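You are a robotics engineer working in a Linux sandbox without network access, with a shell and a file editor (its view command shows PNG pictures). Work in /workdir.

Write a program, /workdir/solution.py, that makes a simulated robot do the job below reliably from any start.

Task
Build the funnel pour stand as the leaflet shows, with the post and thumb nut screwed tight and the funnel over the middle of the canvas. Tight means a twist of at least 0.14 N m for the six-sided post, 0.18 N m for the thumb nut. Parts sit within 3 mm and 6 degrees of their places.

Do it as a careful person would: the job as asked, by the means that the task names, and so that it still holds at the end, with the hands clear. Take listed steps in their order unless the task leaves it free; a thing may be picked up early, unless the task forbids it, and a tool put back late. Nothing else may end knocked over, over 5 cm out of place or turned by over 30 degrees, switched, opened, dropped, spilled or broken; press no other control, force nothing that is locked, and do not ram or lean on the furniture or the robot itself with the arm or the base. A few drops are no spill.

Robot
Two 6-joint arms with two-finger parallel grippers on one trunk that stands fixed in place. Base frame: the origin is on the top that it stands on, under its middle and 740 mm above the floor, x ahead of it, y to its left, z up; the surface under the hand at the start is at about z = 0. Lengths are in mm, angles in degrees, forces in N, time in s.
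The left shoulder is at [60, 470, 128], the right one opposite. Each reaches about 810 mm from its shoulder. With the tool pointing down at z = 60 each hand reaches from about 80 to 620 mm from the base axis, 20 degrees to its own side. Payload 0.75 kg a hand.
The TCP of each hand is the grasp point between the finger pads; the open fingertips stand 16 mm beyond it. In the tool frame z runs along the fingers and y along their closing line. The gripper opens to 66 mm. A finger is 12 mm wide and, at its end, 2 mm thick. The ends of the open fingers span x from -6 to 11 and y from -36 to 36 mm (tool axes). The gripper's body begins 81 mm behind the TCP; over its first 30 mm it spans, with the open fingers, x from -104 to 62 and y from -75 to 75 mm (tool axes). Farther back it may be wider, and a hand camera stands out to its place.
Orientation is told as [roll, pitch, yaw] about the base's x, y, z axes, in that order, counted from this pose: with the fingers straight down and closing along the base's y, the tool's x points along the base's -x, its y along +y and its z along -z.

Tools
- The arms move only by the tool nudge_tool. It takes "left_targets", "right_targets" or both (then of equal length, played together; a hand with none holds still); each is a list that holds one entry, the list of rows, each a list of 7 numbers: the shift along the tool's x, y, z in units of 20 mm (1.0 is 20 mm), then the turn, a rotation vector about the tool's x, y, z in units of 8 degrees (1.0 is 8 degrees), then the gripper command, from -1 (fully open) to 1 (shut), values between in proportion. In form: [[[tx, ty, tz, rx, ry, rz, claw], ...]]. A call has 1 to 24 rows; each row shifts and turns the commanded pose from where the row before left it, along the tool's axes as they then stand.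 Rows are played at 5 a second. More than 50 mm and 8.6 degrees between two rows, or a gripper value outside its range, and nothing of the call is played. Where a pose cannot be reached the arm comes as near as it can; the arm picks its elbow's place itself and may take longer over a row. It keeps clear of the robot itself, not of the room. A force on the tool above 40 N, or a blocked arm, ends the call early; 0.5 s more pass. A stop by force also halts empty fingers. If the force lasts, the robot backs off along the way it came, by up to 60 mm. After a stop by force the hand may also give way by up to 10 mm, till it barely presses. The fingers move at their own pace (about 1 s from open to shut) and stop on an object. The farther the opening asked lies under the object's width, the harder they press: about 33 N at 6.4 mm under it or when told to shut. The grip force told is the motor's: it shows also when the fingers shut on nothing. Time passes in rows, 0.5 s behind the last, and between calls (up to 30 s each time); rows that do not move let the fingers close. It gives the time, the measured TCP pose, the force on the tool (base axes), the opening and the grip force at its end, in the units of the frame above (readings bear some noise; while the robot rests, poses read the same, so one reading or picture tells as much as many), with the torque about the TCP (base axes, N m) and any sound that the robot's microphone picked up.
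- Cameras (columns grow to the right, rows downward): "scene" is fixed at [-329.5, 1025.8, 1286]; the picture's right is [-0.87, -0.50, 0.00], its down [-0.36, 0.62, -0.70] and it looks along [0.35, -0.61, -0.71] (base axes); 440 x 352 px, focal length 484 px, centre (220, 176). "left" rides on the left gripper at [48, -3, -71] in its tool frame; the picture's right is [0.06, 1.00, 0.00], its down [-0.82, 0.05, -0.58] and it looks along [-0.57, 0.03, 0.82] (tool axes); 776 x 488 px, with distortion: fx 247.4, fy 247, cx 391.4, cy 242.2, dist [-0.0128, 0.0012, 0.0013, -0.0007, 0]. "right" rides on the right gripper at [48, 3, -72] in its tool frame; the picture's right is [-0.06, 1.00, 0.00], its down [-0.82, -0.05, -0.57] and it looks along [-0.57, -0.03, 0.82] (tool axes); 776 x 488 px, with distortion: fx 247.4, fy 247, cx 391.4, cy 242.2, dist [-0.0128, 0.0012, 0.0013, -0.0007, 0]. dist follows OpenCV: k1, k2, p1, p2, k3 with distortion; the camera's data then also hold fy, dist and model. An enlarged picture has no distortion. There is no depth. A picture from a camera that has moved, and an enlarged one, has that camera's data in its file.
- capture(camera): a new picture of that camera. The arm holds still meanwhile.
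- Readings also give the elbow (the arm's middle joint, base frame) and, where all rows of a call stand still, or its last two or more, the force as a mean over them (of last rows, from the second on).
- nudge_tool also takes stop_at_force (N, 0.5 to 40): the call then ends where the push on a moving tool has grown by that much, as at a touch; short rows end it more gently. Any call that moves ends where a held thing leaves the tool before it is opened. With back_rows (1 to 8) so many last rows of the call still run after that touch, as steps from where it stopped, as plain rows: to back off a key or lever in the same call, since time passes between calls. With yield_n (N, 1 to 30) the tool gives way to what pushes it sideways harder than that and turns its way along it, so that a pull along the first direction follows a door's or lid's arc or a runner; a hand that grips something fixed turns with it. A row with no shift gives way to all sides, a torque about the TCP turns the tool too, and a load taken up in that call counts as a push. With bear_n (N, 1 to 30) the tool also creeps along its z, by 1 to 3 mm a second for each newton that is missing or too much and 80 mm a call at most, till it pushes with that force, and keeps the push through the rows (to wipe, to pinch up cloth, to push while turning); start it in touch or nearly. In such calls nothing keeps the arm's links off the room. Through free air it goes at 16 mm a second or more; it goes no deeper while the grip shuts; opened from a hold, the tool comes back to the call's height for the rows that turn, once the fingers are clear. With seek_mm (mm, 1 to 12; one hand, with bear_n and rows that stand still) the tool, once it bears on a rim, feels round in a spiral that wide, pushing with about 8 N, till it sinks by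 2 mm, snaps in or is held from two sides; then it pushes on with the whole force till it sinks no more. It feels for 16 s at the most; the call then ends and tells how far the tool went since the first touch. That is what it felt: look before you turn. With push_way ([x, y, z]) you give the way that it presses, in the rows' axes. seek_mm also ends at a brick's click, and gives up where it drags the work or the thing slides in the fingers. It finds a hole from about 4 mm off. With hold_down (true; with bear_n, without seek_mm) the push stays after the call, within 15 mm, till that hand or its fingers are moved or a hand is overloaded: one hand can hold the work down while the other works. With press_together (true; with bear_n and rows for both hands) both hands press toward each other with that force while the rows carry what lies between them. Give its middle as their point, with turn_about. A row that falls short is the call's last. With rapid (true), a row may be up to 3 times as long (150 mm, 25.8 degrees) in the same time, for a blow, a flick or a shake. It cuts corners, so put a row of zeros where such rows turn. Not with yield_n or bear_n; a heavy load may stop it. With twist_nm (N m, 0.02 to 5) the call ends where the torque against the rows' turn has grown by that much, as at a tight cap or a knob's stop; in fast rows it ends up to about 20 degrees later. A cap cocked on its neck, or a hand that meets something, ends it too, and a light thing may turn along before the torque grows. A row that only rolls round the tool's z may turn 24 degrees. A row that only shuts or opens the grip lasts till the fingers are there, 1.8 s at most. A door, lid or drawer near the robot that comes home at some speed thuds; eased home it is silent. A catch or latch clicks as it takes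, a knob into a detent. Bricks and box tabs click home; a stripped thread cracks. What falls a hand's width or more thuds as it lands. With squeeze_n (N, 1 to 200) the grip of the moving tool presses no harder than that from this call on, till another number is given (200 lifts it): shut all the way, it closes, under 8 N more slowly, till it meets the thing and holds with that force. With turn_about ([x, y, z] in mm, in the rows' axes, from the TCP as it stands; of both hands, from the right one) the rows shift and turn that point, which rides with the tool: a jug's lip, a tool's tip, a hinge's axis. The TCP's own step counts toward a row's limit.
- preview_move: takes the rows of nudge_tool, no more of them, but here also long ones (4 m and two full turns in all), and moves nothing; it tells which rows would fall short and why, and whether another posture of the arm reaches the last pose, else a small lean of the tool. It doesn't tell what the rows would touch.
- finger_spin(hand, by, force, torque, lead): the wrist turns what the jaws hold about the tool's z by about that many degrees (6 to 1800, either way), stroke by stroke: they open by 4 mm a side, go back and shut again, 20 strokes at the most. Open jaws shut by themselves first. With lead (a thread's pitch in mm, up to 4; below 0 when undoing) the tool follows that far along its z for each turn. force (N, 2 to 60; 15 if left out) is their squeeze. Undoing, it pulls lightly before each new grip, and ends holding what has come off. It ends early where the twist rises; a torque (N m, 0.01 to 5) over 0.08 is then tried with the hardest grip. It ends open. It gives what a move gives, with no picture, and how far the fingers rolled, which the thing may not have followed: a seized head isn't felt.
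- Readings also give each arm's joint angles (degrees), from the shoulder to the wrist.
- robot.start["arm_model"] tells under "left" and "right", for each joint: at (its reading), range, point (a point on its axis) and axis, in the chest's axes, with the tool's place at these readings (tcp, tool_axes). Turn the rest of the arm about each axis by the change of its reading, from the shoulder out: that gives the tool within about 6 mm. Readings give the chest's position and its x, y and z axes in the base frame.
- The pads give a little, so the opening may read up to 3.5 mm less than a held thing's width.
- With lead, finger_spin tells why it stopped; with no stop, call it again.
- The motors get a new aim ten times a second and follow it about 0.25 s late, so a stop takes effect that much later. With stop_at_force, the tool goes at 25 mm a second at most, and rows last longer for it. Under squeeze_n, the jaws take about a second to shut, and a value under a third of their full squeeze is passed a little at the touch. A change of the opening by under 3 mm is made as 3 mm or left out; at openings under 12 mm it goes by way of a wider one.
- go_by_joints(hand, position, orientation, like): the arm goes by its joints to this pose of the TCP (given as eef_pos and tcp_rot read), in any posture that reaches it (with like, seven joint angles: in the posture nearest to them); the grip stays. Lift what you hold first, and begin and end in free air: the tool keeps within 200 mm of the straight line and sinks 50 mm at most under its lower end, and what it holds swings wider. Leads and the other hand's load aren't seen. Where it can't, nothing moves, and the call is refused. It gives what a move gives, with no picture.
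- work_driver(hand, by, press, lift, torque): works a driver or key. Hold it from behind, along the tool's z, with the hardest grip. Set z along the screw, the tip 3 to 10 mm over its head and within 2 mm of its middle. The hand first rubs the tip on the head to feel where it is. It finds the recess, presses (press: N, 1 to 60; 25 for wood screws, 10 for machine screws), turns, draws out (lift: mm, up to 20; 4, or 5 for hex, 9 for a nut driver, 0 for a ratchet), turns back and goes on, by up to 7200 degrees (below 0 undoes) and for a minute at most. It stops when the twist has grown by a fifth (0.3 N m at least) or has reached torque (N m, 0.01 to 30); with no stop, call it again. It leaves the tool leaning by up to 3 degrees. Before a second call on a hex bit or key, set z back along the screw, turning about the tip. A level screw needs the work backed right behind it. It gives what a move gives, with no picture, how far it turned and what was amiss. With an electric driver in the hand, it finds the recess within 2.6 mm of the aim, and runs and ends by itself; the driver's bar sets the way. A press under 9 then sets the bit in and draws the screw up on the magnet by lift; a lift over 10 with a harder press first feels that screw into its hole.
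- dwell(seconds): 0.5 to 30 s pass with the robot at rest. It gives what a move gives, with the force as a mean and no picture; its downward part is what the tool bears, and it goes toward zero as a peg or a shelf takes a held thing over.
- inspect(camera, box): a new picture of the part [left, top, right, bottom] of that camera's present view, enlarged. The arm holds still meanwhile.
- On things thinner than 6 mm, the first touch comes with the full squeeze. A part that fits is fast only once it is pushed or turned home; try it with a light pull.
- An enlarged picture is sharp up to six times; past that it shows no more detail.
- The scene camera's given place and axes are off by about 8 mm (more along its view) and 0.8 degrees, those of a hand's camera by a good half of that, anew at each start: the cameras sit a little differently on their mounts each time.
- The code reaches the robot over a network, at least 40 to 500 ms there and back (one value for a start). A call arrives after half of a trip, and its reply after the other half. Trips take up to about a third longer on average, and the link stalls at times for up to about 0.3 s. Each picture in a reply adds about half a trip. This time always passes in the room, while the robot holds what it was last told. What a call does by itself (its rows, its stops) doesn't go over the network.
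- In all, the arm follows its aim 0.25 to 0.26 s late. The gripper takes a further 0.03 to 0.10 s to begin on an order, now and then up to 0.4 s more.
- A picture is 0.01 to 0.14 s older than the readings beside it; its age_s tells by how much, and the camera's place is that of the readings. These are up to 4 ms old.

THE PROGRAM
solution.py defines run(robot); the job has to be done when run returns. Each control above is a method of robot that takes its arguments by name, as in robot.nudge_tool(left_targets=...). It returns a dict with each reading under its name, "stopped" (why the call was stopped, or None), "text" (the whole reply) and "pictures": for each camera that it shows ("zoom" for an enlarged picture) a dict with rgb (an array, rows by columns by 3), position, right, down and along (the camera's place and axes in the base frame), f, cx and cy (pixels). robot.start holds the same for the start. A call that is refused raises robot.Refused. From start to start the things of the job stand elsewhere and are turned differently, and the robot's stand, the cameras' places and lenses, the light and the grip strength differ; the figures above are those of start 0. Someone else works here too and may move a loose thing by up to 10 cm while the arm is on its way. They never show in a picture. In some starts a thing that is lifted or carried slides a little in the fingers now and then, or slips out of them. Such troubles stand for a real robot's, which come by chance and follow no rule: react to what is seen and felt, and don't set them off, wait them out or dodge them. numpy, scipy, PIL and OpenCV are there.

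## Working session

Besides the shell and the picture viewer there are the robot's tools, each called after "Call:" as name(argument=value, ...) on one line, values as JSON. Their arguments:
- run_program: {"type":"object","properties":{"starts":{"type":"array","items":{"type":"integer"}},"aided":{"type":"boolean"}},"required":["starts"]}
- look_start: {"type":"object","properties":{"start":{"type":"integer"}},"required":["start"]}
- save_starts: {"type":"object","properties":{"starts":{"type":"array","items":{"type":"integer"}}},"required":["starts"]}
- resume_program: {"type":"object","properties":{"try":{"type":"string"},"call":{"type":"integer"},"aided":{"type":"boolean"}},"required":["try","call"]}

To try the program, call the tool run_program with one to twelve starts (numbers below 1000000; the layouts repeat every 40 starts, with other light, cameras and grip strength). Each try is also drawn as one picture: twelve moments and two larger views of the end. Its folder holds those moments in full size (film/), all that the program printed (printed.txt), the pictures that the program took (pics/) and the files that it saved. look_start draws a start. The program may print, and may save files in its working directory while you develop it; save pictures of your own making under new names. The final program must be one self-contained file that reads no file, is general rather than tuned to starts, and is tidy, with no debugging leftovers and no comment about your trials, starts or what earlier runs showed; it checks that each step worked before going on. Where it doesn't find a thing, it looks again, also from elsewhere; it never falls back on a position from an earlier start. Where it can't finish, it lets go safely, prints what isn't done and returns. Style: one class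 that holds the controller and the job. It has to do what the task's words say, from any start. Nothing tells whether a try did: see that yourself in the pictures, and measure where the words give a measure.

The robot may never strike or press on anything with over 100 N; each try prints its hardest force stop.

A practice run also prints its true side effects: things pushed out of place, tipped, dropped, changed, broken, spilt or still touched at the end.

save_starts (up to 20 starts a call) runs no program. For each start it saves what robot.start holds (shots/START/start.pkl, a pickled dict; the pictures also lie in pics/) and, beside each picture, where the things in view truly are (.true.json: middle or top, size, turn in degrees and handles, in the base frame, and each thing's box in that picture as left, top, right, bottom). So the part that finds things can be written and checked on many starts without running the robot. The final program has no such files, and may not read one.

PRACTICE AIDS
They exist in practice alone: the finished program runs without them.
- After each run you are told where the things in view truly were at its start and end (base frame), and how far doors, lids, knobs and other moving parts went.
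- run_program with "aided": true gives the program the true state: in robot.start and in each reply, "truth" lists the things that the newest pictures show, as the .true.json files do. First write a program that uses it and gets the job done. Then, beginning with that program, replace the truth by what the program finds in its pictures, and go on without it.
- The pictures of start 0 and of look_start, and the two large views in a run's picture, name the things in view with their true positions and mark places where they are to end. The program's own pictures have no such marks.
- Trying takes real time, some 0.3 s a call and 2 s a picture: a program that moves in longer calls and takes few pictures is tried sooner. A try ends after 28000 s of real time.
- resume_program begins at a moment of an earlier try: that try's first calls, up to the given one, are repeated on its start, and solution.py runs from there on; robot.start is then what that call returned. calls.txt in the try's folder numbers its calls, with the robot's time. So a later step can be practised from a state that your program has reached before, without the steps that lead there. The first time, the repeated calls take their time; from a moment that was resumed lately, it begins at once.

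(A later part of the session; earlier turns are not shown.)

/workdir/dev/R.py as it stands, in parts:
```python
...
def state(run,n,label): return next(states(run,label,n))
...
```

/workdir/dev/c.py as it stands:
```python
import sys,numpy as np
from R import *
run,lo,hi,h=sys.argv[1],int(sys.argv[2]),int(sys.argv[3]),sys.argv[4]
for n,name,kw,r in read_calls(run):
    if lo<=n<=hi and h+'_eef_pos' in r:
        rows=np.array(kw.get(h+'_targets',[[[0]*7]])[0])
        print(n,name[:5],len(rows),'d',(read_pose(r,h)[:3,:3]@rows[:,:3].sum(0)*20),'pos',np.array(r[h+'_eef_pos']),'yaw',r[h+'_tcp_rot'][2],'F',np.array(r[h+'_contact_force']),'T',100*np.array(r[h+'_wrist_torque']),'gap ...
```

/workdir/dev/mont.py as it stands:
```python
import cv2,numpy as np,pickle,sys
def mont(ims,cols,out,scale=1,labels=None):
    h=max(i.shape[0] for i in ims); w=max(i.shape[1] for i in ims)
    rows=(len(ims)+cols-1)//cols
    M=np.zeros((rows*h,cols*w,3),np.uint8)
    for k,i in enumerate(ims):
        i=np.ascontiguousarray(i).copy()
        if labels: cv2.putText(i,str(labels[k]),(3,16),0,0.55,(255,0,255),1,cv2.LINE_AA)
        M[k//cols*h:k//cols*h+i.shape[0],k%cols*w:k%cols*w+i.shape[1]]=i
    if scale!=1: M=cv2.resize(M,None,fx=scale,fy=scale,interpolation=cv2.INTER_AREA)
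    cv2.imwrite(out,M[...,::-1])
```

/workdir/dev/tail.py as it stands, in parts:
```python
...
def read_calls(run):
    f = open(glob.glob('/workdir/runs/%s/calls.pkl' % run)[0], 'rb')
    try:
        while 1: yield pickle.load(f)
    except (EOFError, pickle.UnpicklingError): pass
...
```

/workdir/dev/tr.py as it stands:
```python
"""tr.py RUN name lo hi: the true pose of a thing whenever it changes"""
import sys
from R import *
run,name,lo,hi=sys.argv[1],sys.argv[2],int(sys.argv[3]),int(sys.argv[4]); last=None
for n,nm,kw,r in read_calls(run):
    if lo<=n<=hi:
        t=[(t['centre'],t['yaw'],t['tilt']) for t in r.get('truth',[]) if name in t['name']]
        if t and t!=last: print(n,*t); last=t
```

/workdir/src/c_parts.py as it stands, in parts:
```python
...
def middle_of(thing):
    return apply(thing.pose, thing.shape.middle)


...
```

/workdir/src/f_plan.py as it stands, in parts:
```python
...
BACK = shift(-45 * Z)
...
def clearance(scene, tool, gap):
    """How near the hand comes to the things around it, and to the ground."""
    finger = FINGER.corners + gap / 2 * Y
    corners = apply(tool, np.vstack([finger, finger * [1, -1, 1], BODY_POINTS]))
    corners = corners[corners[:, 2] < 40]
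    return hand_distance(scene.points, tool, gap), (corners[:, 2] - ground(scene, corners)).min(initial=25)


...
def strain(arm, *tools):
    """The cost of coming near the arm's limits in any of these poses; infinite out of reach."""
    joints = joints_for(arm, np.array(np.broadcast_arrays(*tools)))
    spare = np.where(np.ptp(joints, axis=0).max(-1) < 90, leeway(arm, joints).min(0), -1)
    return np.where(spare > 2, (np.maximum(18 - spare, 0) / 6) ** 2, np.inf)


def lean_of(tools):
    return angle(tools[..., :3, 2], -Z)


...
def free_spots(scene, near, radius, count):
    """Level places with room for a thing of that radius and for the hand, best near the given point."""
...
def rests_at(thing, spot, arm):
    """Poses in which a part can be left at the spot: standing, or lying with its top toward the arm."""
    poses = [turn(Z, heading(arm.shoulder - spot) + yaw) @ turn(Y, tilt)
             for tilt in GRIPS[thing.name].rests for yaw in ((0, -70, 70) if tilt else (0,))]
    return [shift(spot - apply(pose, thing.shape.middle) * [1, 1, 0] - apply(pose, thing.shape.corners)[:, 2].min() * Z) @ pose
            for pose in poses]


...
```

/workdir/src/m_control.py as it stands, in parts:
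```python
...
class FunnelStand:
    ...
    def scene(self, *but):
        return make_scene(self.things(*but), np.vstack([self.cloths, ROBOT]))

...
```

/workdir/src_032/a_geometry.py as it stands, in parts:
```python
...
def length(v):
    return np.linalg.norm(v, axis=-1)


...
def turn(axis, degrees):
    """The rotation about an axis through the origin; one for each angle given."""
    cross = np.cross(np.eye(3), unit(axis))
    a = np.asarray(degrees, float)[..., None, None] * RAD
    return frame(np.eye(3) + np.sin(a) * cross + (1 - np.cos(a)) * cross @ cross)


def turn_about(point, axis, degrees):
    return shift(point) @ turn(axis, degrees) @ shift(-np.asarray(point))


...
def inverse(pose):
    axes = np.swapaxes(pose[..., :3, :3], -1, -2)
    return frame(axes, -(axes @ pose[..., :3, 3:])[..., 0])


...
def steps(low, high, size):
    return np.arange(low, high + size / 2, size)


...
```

```bash
cd /workdir/dev; cat > y4.py <<'E'
from R import *
J,(a,k)=state('033_start46',500,'track_pan')
arm=J.right; part=arm.held; scene=J.scene()
spots=free_spots(scene, middle_of(part), part.shape.radius, 8); print(spots)
for spot in spots[:3]:
    rests = np.array([rest for yaw in steps(0, 330, 30) for rest in turn_about(spot, Z, yaw) @ rests_at(part, spot, arm)])
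    rests = (rests[:, None] @ turn(Z, steps(0, 330, 30))).reshape(-1, 4, 4)
    places = rests @ inverse(arm.grip)
    c=strain(arm, places, places @ BACK) + (lean_of(places) / 20) ** 2
    print(np.sort(c)[:5], [clearance(scene,places[k],32) for k in np.argsort(c)[:5]], lean_of(places).min())
E
python3 y4.py; ./lg 033_start51 700 1100 | grep -v "STOP\|snug\|tighten"; ./lg 033_start49 690 1100 | grep -v "STOP\|snug\|tighten" | head -50
```

```text
[array([410., -60.,   0.]), array([425.,  15.,   0.]), array([ 455., -120.,    0.]), array([185., 195.,   0.]), array([455., 150.,   6.]), array([185., 270.,   0.]), array([ 140., -195.,    0.]), array([455., 285.,   6.])]
[0.2 0.2 0.2 0.2 0.2] [(np.float64(25.0), np.float64(0.6237605652315565)), (np.float64(25.0), np.float64(0.6237605652315565)), (np.float64(25.0), np.float64(0.6237605652315565)), (np.float64(-19.138446837703725), np.float64(0.6237605652315565)), (np.float64(25.0), np.float64(0.6237605652315565))] 9.658848066214793
[0.2 0.3 0.3 0.3 0.5] [(np.float64(25.0), np.float64(0.6237605652315565)), (np.float64(25.0), np.float64(0.6237605652315565)), (np.float64(5.062131700070978), np.float64(0.6237605652315565)), (np.float64(-0.835018890489323), np.float64(0.6237605652315565)), (np.float64(25.0), np.float64(0.6237605652315565))] 9.658848066214793
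[0.2 0.2 0.2 0.2 0.2] [(np.float64(13.962905378169523), np.float64(0.6237605652315565)), (np.float64(11.636640181622852), np.float64(0.6237605652315565)), (np.float64(22.3219277251402), np.float64(0.6237605652315565)), (np.float64(14.1152548949903), np.float64(0.6237605652315565)), (np.float64(25.0), np.float64(0.6237605652315565))] 9.658848066214793
#706  find nut [289.3 -22.8 148.5] t2 h-116 0.72/0.72 
#706  STEP 12
#710  gauge ring arm [ 1.  -0.2  0.3 -0.9] 0.81 
#710  ring_offset 7.52 
#710  shove 15.0
#721  = left from [185.6 -24.3 144.5] lean 0>-163 by [ 0.7 13.2  0. ] got [ 0.2 12.6 -0. ] 
#746  gauge ring arm [ 1.3 -0.2 -0.  -7. ] 0.76 
#746  ring_offset 1.40 
#746  shove 15.0
#757  = left from [186.  -13.5 144.1] lean 0>-170 by [0.2 2.  0. ] got [-0.3  1.1  0. ] 
#780  gauge ring arm [ 1.2 -0.3  0.2 -7.5] 0.79 
#780  ring_offset 0.92 
#780  shove 15.0
#804  = left from [185.9 -12.6 144.2] lean 0>156 by [0.1 1.1 0. ] got [0.8 0.1 0. ] 
#827  gauge ring arm [ 1.3 -0.5  0.3 -7.3] 0.79 
#827  ring_offset 1.14 
#827  shove 15.0
#839  = left from [185.8 -12.9 144.3] lean 0>175 by [0.2 1.5 0. ] got [0.5 2.7 0. ] 
#861  gauge ring arm [ 1.4 -0.4  0.  -7.3] 0.79 
#861  ring_offset 1.14 
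#861  shove 15.0
#871  = left from [185.8 -12.8 144.3] lean 0>-170 by [0.2 1.5 0. ] got [0.3 1.3 0. ] 
#894  gauge ring arm [ 1.4 -0.6  0.3 -9. ] 0.79 
#894  ring_offset -0.50 
#894  STEP 13
#894  install funnel
#902    find funnel [ 487.6 -232.3    0.9] t1 h-142 0.67/0.84 
#902    plan_move right 0.3 pick [ 487.8 -232.6   68.9] lean 0>155 place [186.  -10.  153.2] lean 0>125  
#910    insert right funnel
#915      measure_grip in tool [-1.2  0.5 65.9] axis [  -0.1    0.4 -100. ] h31 0.65 
#915      track_base [290.2 -19.4 128. ] t0 h174 0.89 
#925      feel_down True foot [ 0.7 -0.3 19.1] 
#927      lower True miss [0.1 0.8 0.6] F[2.  5.4 8.6] gap 55.1 
#938    find funnel [185.8  -8.9  86.2] t1 h-161 0.59/0.77 (3s)
#938    on_seat True [-0.3  0.1 -0.1] 
#938  STEP 14
#938  install divider
#946    find divider [ 362.9 -169.2    6.9] t0 h116 0.83/0.92 
#946    plan_move right 0.0 pick [ 363.  -169.3   50.9] lean 0>123 place [185.9  -9.1 183.2] lean 0>-113  
#955    insert right divider
#960      measure_grip in tool [ 0.6  0.5 44.1] axis [  -0.    -0.1 -100. ] h165 0.83 
#960      track_base [186.   -8.2  85.9] t0 h-71 0.63 
#972      feel_down True foot [-0.5 -0.5 15.5] 
#974      lower True miss [ 0.9  1.4 -1.7] F[ 2.6  7.8 13.2] gap 12.4 
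#985    find divider [187.1  -7.4 138.8] t1 h83 0.69/0.84 
#985    on_seat True [-1.6 -0.1 -1. ] 
#985  STEP 15
#985  install_canvas 1.6
#989    gauge canvas [-0.2  0.5  0.8  0.3] 0.80 
#993  gauge ring arm [ 1.1 -0.3 -0.8 -9.1] | funnel [-0.4  0.2  2.1 27.7] 0.65 
#993  ring_offset -0.91 
#993  shove 15.0
#1006 = left from [186.2  -9.5 158.2] lean 0>-54 by [ -0.9 -16.8   0. ] got [  0.2 -17.7  -0. ] 
#1031 gauge ring arm [ 1.2 -0.2 -0.5 -2. ] | funnel [ 1.2  0.4  1.9 37. ] 0.65 
#1031 ring_offset 7.02 
#1031 shove 15.0
#1042 = left from [185.4 -22.6 158.6] lean 0>-138 by [ 0.8 12.3  0. ] got [ 0.  11.9 -0. ] 
#1061 gauge ring arm [ 1.3 -0.2 -0.7 -7.2] | funnel [-0.9 -0.1  2.2 30.4] 0.65 
#1061 ring_offset 0.72 
#1061 install divider
#1069   find divider [186.7 -11.1 138.9] t0 h81 0.87/0.92 
#1069   on_seat True [-1.1  0.6 -1.4] 
#1069 STEP 16
#1071 END t=2042 cpu=135 mem=386
#699    find nut [278.5 -25.8 152.6] t2 h12 0.35/0.00 
#699    find nut [268.1 -93.7  16.4] t87 h173 0.65/0.53 
#707    find nut [268.6 -90.   24.2] t91 h112 0.74/0.65 
#707    plan_move right 12.3 pick [259.5 -98.1  35.6] lean 17>88 place [285.6 -30.6 166.1] lean 82>118  (7s)
#718    insert right nut
#723      measure_grip in tool [ 9.5  1.  14.8] axis [-99.3  -0.4 -11.8] h113 0.81 
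#723      track_pan False [199.1 -19.7   1. ] t1 h-92 0.00/0.00 
#723      track_base [278.  -22.4   9.1] t1 h178 0.59 
#737      feel_down False foot [0.3 0.6 5.1] 
#738      lower False miss [-3.3  4.6 -1.1] F[-8.9 -0.7 10.3] gap 27.0 
#744      measure_grip in tool [ 8.9  1.8 10.3] axis [-89.   -5.5  45.2] h34 0.49 
#744      track_pan False [199.1 -19.7   1. ] t1 h-92 0.00/0.00 
#744      track_base [277.2 -23.5   9.2] t1 h178 0.61 
#744      SETBACK the nut is held askew
#744  recover
#745    set_down right
#750      measure_grip in tool [ 6.7  1.2 11.2] axis [-81.4  -3.9  57.9] h27 0.68 
#758    place_pan 30.0
#758      plan_pan_place [199.2 -22.    0.5] t0 h-92 
#758  STEP 11
#758  install nut
#766    find nut [395.1  -9.4  14.5] t89 h-167 0.68/0.85 
#766    plan_move left 4.8 pick [390.7   7.1  20.2] lean 52>-75 place [278.6 -21.2 172.2] lean 37>-107  
#779    insert left nut
#785      measure_grip in tool [-6.7 -0.  14.5] axis [ 65.7   2.2 -75.3] h4 0.81 
#785      track_base [278.6 -22.9   6.8] t0 h179 0.40 
#798      feel_down False foot [ 1.  -1.2  6.7] 
#799      feel_down True foot [-0.1 -0.3  0.6] 
#800      lower True miss [0.6 0.8 0.5] F[-1.1  6.   1.4] gap 27.0 
#812    find nut [280.7 -23.2 154.3] t0 h-107 0.75/0.84 
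#812    on_seat True [-0.8  1.2  8.8] 
#911  find nut [280.7 -27.3 146.8] t1 h-129 0.62/0.52 
#911  STEP 12
#915  gauge ring arm [-1.2  0.7  1.1 -1.2] 0.79 
#915  ring_offset 6.97 
#915  shove 15.0
#927  = left from [176.3 -35.3 143.6] lean 0>178 by [-0.2 12.2  0. ] got [-0.4 11.3 -0. ] 
#952  gauge ring arm [-1.4  0.9  1.  -7.3] 0.80 
#952  ring_offset 0.76 
#952  shove 15.0
#962  = left from [176.1 -24.3 143.4] lean 0>-149 by [0.  0.8 0. ] got [ 0.1  0.5 -0. ] 
#986  gauge ring arm [-1.5  0.6  1.  -7.6] 0.79 
#986  ring_offset 0.57 
#986  STEP 13
#986  install funnel
#994    find funnel [ 435.8 -163.1   13.1] t72 h151 0.78/0.86 
#994    plan_move right 4.5 pick [ 387.5 -125.7   37.7] lean 20>-38 place [180.9 -25.3 150. ] lean 53>162  
#1006   insert right funnel
#1012     measure_grip in tool [-48.9   0.6  42.8] axis [ 79.    1.  -61.3] h-0 0.63 
#1012     track_base [281.9 -26.3 127.7] t0 h178 0.67 
```

```bash
cd /workdir/dev; ./lg 033_start49 630 700; python3 c.py 033_start49 672 692 right | cut -c1-170;  python3 tr.py 033_start49 nut 640 700; python3 c.py 033_start51 783 807 left | cut -c1-150; python3 tr.py 033_start51 ring 700 900
```

```text
#633    find ring arm [280.1 -23.7 127.8] t3 h-174 0.64/0.80 
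#633    on_seat True [1.5 1.7 2.3] 
#633  STEP 11
#633  install nut
#641    find nut [ 235.8 -192.1    6.9] t43 h-171 0.80/0.85 
#641    plan_move right 0.8 pick [ 224.8 -191.9   22.2] lean 28>-1 place [279.3 -22.2 172.2] lean 15>13  
#651    insert right nut
#657      measure_grip in tool [-2.1  0.9 17.7] axis [ 25.2   0.8 -96.8] h-0 0.80 
#657      track_base [279.5 -24.3   7.6] t0 h178 0.63 
#669      feel_down False foot [0.7 0.4 5.9] 
#670      STOP stopped in row 3 (right hand): it sank and bears again, or is held from two sides; the com touch: [5.3, 0.3, -13.3]
#670      lower False miss [ 5.8  0.7 -7.4] F[-2.1 -5.  -2.4] gap 27.0 
#675      measure_grip in tool [-4.1 -0.1 26. ] axis [ 43.9   4.9 -89.7] h4 0.54 
#675      track_base [279.4 -24.4   7.6] t0 h177 0.54 
#687      feel_down True foot [ 0.1  0.1 -1.1] 
#688      lower True miss [-0.2  0.1 -1.5] F[1.5 9.4 2. ] gap 27.0 
#699    find nut [278.5 -25.8 152.6] t2 h12 0.35/0.00 
#699    find nut [268.1 -93.7  16.4] t87 h173 0.65/0.53 
672 nudge 2 d [ -7.    0.7 -13.2] pos [275.4 -20.7 196.7] yaw -165.1 F [ -5.8 -13.7  -5.7] T [ 26. -25.   3.] gap 27.0 
673 dwell 1 d [0. 0. 0.] pos [275.3 -20.6 196.7] yaw -165.1 F [ -4.1 -13.1  -5.7] T [ 27. -21.   5.] gap 27.0 
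676 nudge 3 d [-7.7 -5.   9.2] pos [267.9 -22.2 198. ] yaw -164.3 F [ 5.3 16.9  2.7] T [-24.  22. -11.] gap 27.0 
677 nudge 2 d [ 3.7 -1.9 -0.4] pos [271.4 -23.7 198. ] yaw -164.2 F [ 2.6  9.4 -2.5] T [16. 19.  1.] gap 27.0 
678 nudge 2 d [-3.3  3.4 -8.7] pos [269.8 -23.4 198.1] yaw -164.8 F [0.9 2.  1.7] T [9. 8. 7.] gap 27.0 
679 nudge 4 d [ 1.1 -1.1 -9.9] pos [269.  -23.1 192.3] yaw -163.9 F [0.1 0.5 3.8] T [-28.  20. -14.] gap 27.0 
680 nudge 2 d [ 0.9 -0.2 -1.1] pos [269.  -22.8 191.3] yaw -163.9 F [0.5 2.1 4.7] T [-31.  18. -12.] gap 27.0 
681 nudge 2 d [ 0.3 -0.2 -1.5] pos [268.8 -22.9 188.6] yaw -163.7 F [0.8 3.6 3.7] T [-28.  24. -10.] gap 27.0 
682 nudge 2 d [ 0.4 -0.2 -1.3] pos [270.  -23.1 188.4] yaw -164.1 F [0.1 1.6 4.4] T [-20.  23.  -9.] gap 27.0 
683 nudge 2 d [-0.3 -0.  -1.7] pos [269.6 -23.7 186.1] yaw -164.1 F [0.4 1.8 4.9] T [-25.  21. -11.] gap 27.0 
684 nudge 2 d [ 0.1  0.3 -1.4] pos [269.9 -23.4 185. ] yaw -164.1 F [0.6 0.3 3.7] T [-25.  24. -13.] gap 27.0 
685 nudge 2 d [-0.2  0.2 -1.8] pos [269.9 -23.9 181.5] yaw -164.0 F [0.6 3.7 3.5] T [-31.  21. -17.] gap 27.0 
686 nudge 2 d [-0.2  0.5 -1.7] pos [270.2 -23.  180.4] yaw -164.0 F [0.4 3.8 3.3] T [-29.  15. -14.] gap 27.0 
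687 nudge 2 d [-0.3 -0.1 -1.6] pos [269.7 -23.1 177.4] yaw -163.9 F [1.  3.6 5.2] T [-29.  17. -15.] gap 27.0 
688 nudge 2 d [ 0.1 -0.9  4.7] pos [269.5 -23.2 177. ] yaw -164.5 F [1.5 9.4 2. ] T [-14.  22. -10.] gap 27.0 
689 nudge 2 d [0.2 0.  1.7] pos [269.5 -23.3 177. ] yaw -164.5 F [ 1.6  3.7 -1.7] T [22.  9.  8.] gap 27.0 
690 nudge 2 d [0. 0. 0.] pos [269.5 -23.4 177.2] yaw -164.5 F [ 3.  10.3  1.4] T [-26.  -2. -10.] gap 65.9 
691 nudge 7 d [-21.7  -1.7  47.9] pos [249.2 -27.1 216.6] yaw -164.3 F [ 1.7  1.3 -6.3] T [ 29. -17.  12.] gap 65.9 
692 nudge 5 d [1.2 6.  7.8] pos [247.8 -21.5 239.1] yaw -178.3 F [ -5.6 -15.4  -8. ] T [ 29. -24.   4.] gap 65.9 
640 ([233.0, -192.0, 11.0], -30.0, 42)
650 ([233.0, -191.0, 11.0], -30.0, 42)
651 ([233.0, -193.0, 31.0], -30.0, 42)
652 ([245.0, -139.0, 176.0], 40.0, 33)
653 ([276.0, -36.0, 185.0], 152.0, 4)
654 ([281.0, -23.0, 184.0], 171.0, 1)
658 ([281.0, -23.0, 179.0], 171.0, 1)
659 ([283.0, -21.0, 175.0], 171.0, 1)
660 ([283.0, -21.0, 174.0], 171.0, 1)
661 ([281.0, -22.0, 173.0], 171.0, 1)
662 ([281.0, -23.0, 171.0], 171.0, 1)
663 ([281.0, -22.0, 170.0], 171.0, 1)
664 ([281.0, -23.0, 168.0], 171.0, 1)
666 ([281.0, -22.0, 167.0], 171.0, 1)
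667 ([282.0, -22.0, 167.0], 171.0, 1)
668 ([282.0, -22.0, 167.0], 171.0, 2)
670 ([288.0, -22.0, 161.0], 160.0, 55)
671 ([287.0, -21.0, 191.0], 161.0, 54)
672 ([282.0, -22.0, 193.0], 159.0, 56)
676 ([275.0, -23.0, 196.0], 164.0, 44)
677 ([279.0, -25.0, 195.0], 164.0, 44)
678 ([277.0, -24.0, 196.0], 163.0, 44)
679 ([276.0, -24.0, 190.0], 164.0, 44)
680 ([276.0, -24.0, 189.0], 164.0, 44)
681 ([276.0, -24.0, 186.0], 164.0, 44)
682 ([277.0, -24.0, 186.0], 163.0, 44)
683 ([277.0, -25.0, 184.0], 163.0, 44)
684 ([277.0, -24.0, 182.0], 163.0, 44)
685 ([277.0, -25.0, 179.0], 163.0, 44)
686 ([277.0, -24.0, 178.0], 164.0, 44)
687 ([277.0, -24.0, 175.0], 163.0, 44)
688 ([277.0, -24.0, 174.0], 163.0, 44)
690 ([264.0, -94.0, 22.0], -63.0, 90)
783 nudge 24 d [-265.6  -73.3  -43.3] pos [220.1  44.4 219.9] yaw -147.8 F [-4.6 13.3 -5.6] T [23. 19.  0.] gap 66.0 
784 nudge 6 d [-50.4 -44.7 -37.8] pos [187.9 -14.5 182.1] yaw -180.0 F [-5.  16.9 -4.4] T [39.  4.  6.] gap 66.0 
785 nudge 3 d [  0.4  -0.7 -17.9] pos [189.9 -19.5 162.5] yaw -179.9 F [  2.2 -12.1   5.6] T [33. 21.  0.] gap 66.0 
786 nudge 2 d [-1.6  4.6 11. ] pos [188.2 -16.1 164.7] yaw -179.9 F [  5.7 -22.    4.2] T [12. 14.  0.] gap 66.0 
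787 nudge 2 d [  1.5  -2.8 -16. ] pos [188.2 -15.7 160.4] yaw -179.8 F [-3.6 14.9 -4.5] T [-23.  -3.   0.] gap 66.0 
788 nudge 5 d [  0.9  -0.2 -23.4] pos [189.2 -19.2 141.7] yaw -179.8 F [ 1.1 -2.6  6.9] T [38. 16.  1.] gap 66.0 
789 nudge 2 d [-0.4  3.  11.8] pos [188.7 -16.4 138.1] yaw -179.8 F [  5.4 -21.6   2.9] T [32.  0. -3.] gap 66.0 
790 nudge 2 d [0. 0. 0.] pos [187.2 -15.8 137.9] yaw -179.6 F [ 2.9 -9.1  0.9] T [-14.   7.   0.] gap 55.2 
791 nudge 5 d [ 2.  -0.1  3.7] pos [187.3 -15.6 138.2] yaw -179.8 F [-0.7 -3.6 -3.8] T [-24.   3.  10.] gap 55.2 
792 nudge 5 d [1.7 0.1 1.7] pos [187.4 -14.8 138.8] yaw 179.6 F [-3.5  5.7 -7.3] T [-44.  -9.  21.] gap 55.2 
793 nudge 5 d [ 1.6 -1.6  0.7] pos [187.5 -15.1 139.3] yaw 179.6 F [-2.   2.8 -5.6] T [14. 20. 11.] gap 55.2 
794 nudge 5 d [ 0.8  1.4 -1.9] pos [187.7 -15.5 138.8] yaw 179.7 F [  1.9 -11.6   0.9] T [50. 19. 18.] gap 55.2 
795 nudge 5 d [ 1.4 -1.2  3. ] pos [187.7 -15.5 139.3] yaw 179.7 F [-4.7 11.1 -9.9] T [-37.  -2.  12.] gap 55.2 
796 nudge 5 d [1.1 0.  0.1] pos [187.8 -15.5 139.7] yaw 179.6 F [ -5.7  13.7 -11.4] T [-37.  -6.  21.] gap 55.2 
797 nudge 5 d [ 0.6  1.2 -1.6] pos [187.9 -15.9 139.7] yaw 179.6 F [  0.8 -12.1  -0.1] T [44.  9. 13.] gap 55.2 
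798 nudge 5 d [0.9 0.4 0.1] pos [187.9 -16.  139.7] yaw 179.6 F [-1.  -7.4 -2.9] T [  7. -10.  12.] gap 55.2 
799 nudge 5 d [0.9 0.6 0.7] pos [187.9 -15.8 139.9] yaw 179.5 F [-1.2 -6.9 -4.2] T [-11. -11.  16.] gap 55.2 
800 nudge 5 d [ 1.  -0.2 -3.4] pos [187.9 -15.8 139.8] yaw 179.4 F [-1.  -9.8  0.8] T [36. 28. 11.] gap 55.2 
801 nudge 5 d [0.9 0.3 0.6] pos [187.9 -15.5 139.9] yaw 179.3 F [ -6.7  12.4 -10.1] T [-47.  11.   3.] gap 55.2 
802 nudge 5 d [ 1.1 -0.5  0.9] pos [188.  -15.4 140.1] yaw 179.2 F [-3.9  1.3 -7. ] T [12. 29. -5.] gap 55.2 
803 nudge 5 d [ 0.8  0.2 -2.6] pos [188.  -15.7 140. ] yaw 179.3 F [-1.5 -8.2 -2.7] T [38. 24.  2.] gap 55.2 
804 nudge 5 d [ 0.7  0.6 -1. ] pos [188.  -15.7 139.9] yaw 179.4 F [-5.3  5.7 -7.4] T [-11.  10.  -6.] gap 55.2 
805 nudge 2 d [-13.6  -2.5  -0.7] pos [187.9 -15.9 139.7] yaw 179.4 F [-4.1 11.1 -9.9] T [-40. -22.   7.] gap 55.2 
806 nudge 2 d [0. 0. 0.] pos [188.2 -16.7 140.9] yaw 179.4 F [-2.9  7.7 -5.1] T [-33.  -4.   3.] gap 66.0 
807 nudge 7 d [-1.6 -0.9 35.1] pos [188.2 -15.9 182. ] yaw 179.3 F [-4.5 18.5 -6.7] T [-38.   0.  -2.] gap 66.0 
700 ([236.0, -22.0, 136.0], -89.0, 0) ([497.0, -228.0, 37.0], 4.0, 0)
718 ([236.0, -23.0, 136.0], -88.0, 0) ([497.0, -228.0, 37.0], 4.0, 0)
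719 ([236.0, -19.0, 136.0], -92.0, 0) ([497.0, -228.0, 37.0], 4.0, 0)
720 ([236.0, -16.0, 136.0], -94.0, 0) ([497.0, -228.0, 37.0], 4.0, 0)
721 ([236.0, -15.0, 136.0], -95.0, 0) ([497.0, -228.0, 37.0], 4.0, 0)
734 ([236.0, -16.0, 136.0], -95.0, 0) ([497.0, -228.0, 37.0], 4.0, 0)
739 ([237.0, -15.0, 136.0], -95.0, 0) ([497.0, -228.0, 37.0], 4.0, 0)
754 ([236.0, -16.0, 136.0], -94.0, 0) ([497.0, -228.0, 37.0], 4.0, 0)
755 ([237.0, -16.0, 136.0], -95.0, 0) ([497.0, -228.0, 37.0], 4.0, 0)
757 ([237.0, -15.0, 136.0], -95.0, 0) ([497.0, -228.0, 37.0], 4.0, 0)
758 ([237.0, -15.0, 137.0], -95.0, 1) ([497.0, -228.0, 37.0], 4.0, 0)
759 ([237.0, -15.0, 136.0], -95.0, 0) ([497.0, -228.0, 37.0], 4.0, 0)
769 ([236.0, -15.0, 136.0], -95.0, 0) ([497.0, -228.0, 37.0], 4.0, 0)
771 ([236.0, -15.0, 136.0], -96.0, 0) ([497.0, -228.0, 37.0], 4.0, 0)
772 ([237.0, -15.0, 136.0], -96.0, 0) ([497.0, -228.0, 37.0], 4.0, 0)
788 ([236.0, -15.0, 136.0], -96.0, 0) ([497.0, -228.0, 37.0], 4.0, 0)
789 ([237.0, -15.0, 136.0], -96.0, 0) ([497.0, -228.0, 37.0], 4.0, 0)
790 ([236.0, -16.0, 136.0], -94.0, 0) ([497.0, -228.0, 37.0], 4.0, 0)
791 ([237.0, -16.0, 136.0], -95.0, 0) ([497.0, -228.0, 37.0], 4.0, 0)
793 ([237.0, -16.0, 137.0], -95.0, 1) ([497.0, -228.0, 37.0], 4.0, 0)
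794 ([237.0, -16.0, 136.0], -95.0, 0) ([497.0, -228.0, 37.0], 4.0, 0)
795 ([237.0, -16.0, 137.0], -95.0, 1) ([497.0, -228.0, 37.0], 4.0, 0)
797 ([237.0, -16.0, 137.0], -94.0, 1) ([497.0, -228.0, 37.0], 4.0, 0)
800 ([237.0, -16.0, 137.0], -95.0, 1) ([497.0, -228.0, 37.0], 4.0, 0)
804 ([237.0, -16.0, 137.0], -94.0, 1) ([497.0, -228.0, 37.0], 4.0, 0)
806 ([236.0, -16.0, 136.0], -94.0, 0) ([497.0, -228.0, 37.0], 4.0, 0)
816 ([236.0, -16.0, 136.0], -95.0, 0) ([497.0, -228.0, 37.0], 4.0, 0)
818 ([236.0, -15.0, 136.0], -95.0, 0) ([497.0, -228.0, 37.0], 4.0, 0)
819 ([236.0, -15.0, 136.0], -96.0, 0) ([497.0, -228.0, 37.0], 4.0, 0)
835 ([236.0, -17.0, 136.0], -94.0, 0) ([497.0, -228.0, 37.0], 4.0, 0)
837 ([236.0, -16.0, 136.0], -94.0, 0) ([497.0, -228.0, 37.0], 4.0, 0)
838 ([236.0, -16.0, 136.0], -95.0, 0) ([497.0, -228.0, 37.0], 4.0, 0)
839 ([236.0, -15.0, 136.0], -95.0, 0) ([497.0, -228.0, 37.0], 4.0, 0)
853 ([236.0, -15.0, 136.0], -96.0, 0) ([497.0, -228.0, 37.0], 4.0, 0)
869 ([236.0, -16.0, 136.0], -95.0, 0) ([497.0, -228.0, 37.0], 4.0, 0)
871 ([237.0, -15.0, 136.0], -96.0, 0) ([497.0, -228.0, 37.0], 4.0, 0)
872 ([237.0, -15.0, 137.0], -96.0, 0) ([497.0, -228.0, 37.0], 4.0, 0)
873 ([236.0, -15.0, 136.0], -96.0, 0) ([497.0, -228.0, 37.0], 4.0, 0)
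884 ([236.0, -14.0, 136.0], -96.0, 0) ([497.0, -228.0, 37.0], 4.0, 0)
886 ([236.0, -13.0, 136.0], -97.0, 0) ([497.0, -228.0, 37.0], 4.0, 0)
887 ([237.0, -13.0, 136.0], -97.0, 0) ([497.0, -228.0, 37.0], 4.0, 0)
```

```bash
cd /workdir/dev; cat > scan.py <<'E'
"""scan.py GLOB: things that moved by themselves, slides in the grip, and first-try insertion counts"""
from R import *
import glob,os,sys,re,collections
stat=collections.defaultdict(list)
for run in sorted(map(os.path.basename,glob.glob('/workdir/runs/'+sys.argv[1]))):
    last={}; tcp={}
    for n,nm,kw,r in read_calls(run):
        old=dict(tcp)
        for h in('left','right'):
            if h+'_eef_pos' in r: tcp[h]=np.array(r[h+'_eef_pos'])
        new=collections.defaultdict(list)
        for t in r.get('truth',[]):
            if 'yaw' in t: new[t['name']].append(np.array(t['centre']))
        for k,v in new.items():
            if k in last and len(v)==1 and 'riser'!=k[-5:]:
                d=length(v[0]-last[k][1][0])
                if d>12 and last[k][0]>=n-3 and min(length(last[k][1][0]-p) for p in [*old.values(),*tcp.values()])>150: print(run,n,k,'moved',last[k][1][0],v[0])
            last[k]=(n,v)
    txt=open('/workdir/runs/%s/out.txt'%run).read()
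    for m in re.finditer(r'insert \w+ ([a-z ]+)\n((?:#\d+ {6,}.*\n|#\d{4} {5,}.*\n)+)',txt):
        stat[m[1]].append(''.join('s' if 'sank' in l or 'seek' in l else 'F' if 'feel_down False' in l else 'L' if 'lower False' in l else '' for l in m[2].splitlines()) or '.')
for k,v in stat.items(): print(k,' '.join(v))
E
python3 scan.py '03[23]_*'; grep -h "SETBACK" ../runs/03[23]_*/out.txt | cut -c7-70 | sed 's/^ *//' | sort | uniq -c; grep -h "ring_offset" ../runs/033_start4[578]/out.txt
```

```text
032_start1 543 ring arm moved [ 338. -262.   16.] [ 340. -239.   16.]
riser . . . . . . . . . . . . . . . . . . . . Fs . . . . . . . . . . . . . . . . . . . . . . . . . . . . . . . . . . . .
post Fs . F F . . Fs . . . . . . .
sleeve . . F ss . . . F . . . . sssL .
ring arm . . . Fs F F . . s . . .
nut . . F Fs F F Fss . . . FsL FL Fs .
funnel FLFL . . . . . . . . . .
divider . . . . . . . . . . .
      2 SETBACK a hand isn't free
      1 SETBACK the canvas can't be grasped
      1 SETBACK the fingers missed the nut
      1 SETBACK the funnel isn't to be found
      1 SETBACK the left arm was stopped: stopped in row 2 (left hand)
      1 SETBACK the left arm was stopped: stopped in row 6 (left han
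      1 SETBACK the left arm was stopped: stopped in row 6 (left hand)
      1 SETBACK the left hand lost its hold
      1 SETBACK the nut is held askew
      1 SETBACK the post has moved
      1 SETBACK the right arm was stopped: stopped in row 3 (right han
      2 SETBACK the right hand lost its hold
      4 SETBACK the ring arm isn't to be found
      1 SETBACK the riser is held askew
      1 SETBACK the sleeve is held askew
      3 SETBACK there is no room for the hand
     28 SETBACK there is no room to put the part down
#751  ring_offset 6.87 
#789  ring_offset -0.02 
#900  ring_offset 0.41 
#726  ring_offset 5.95 
#759  ring_offset -0.17 
#865  ring_offset -0.31 
#733  ring_offset 5.64 
#764  ring_offset -0.16 
#873  ring_offset 0.87 
```

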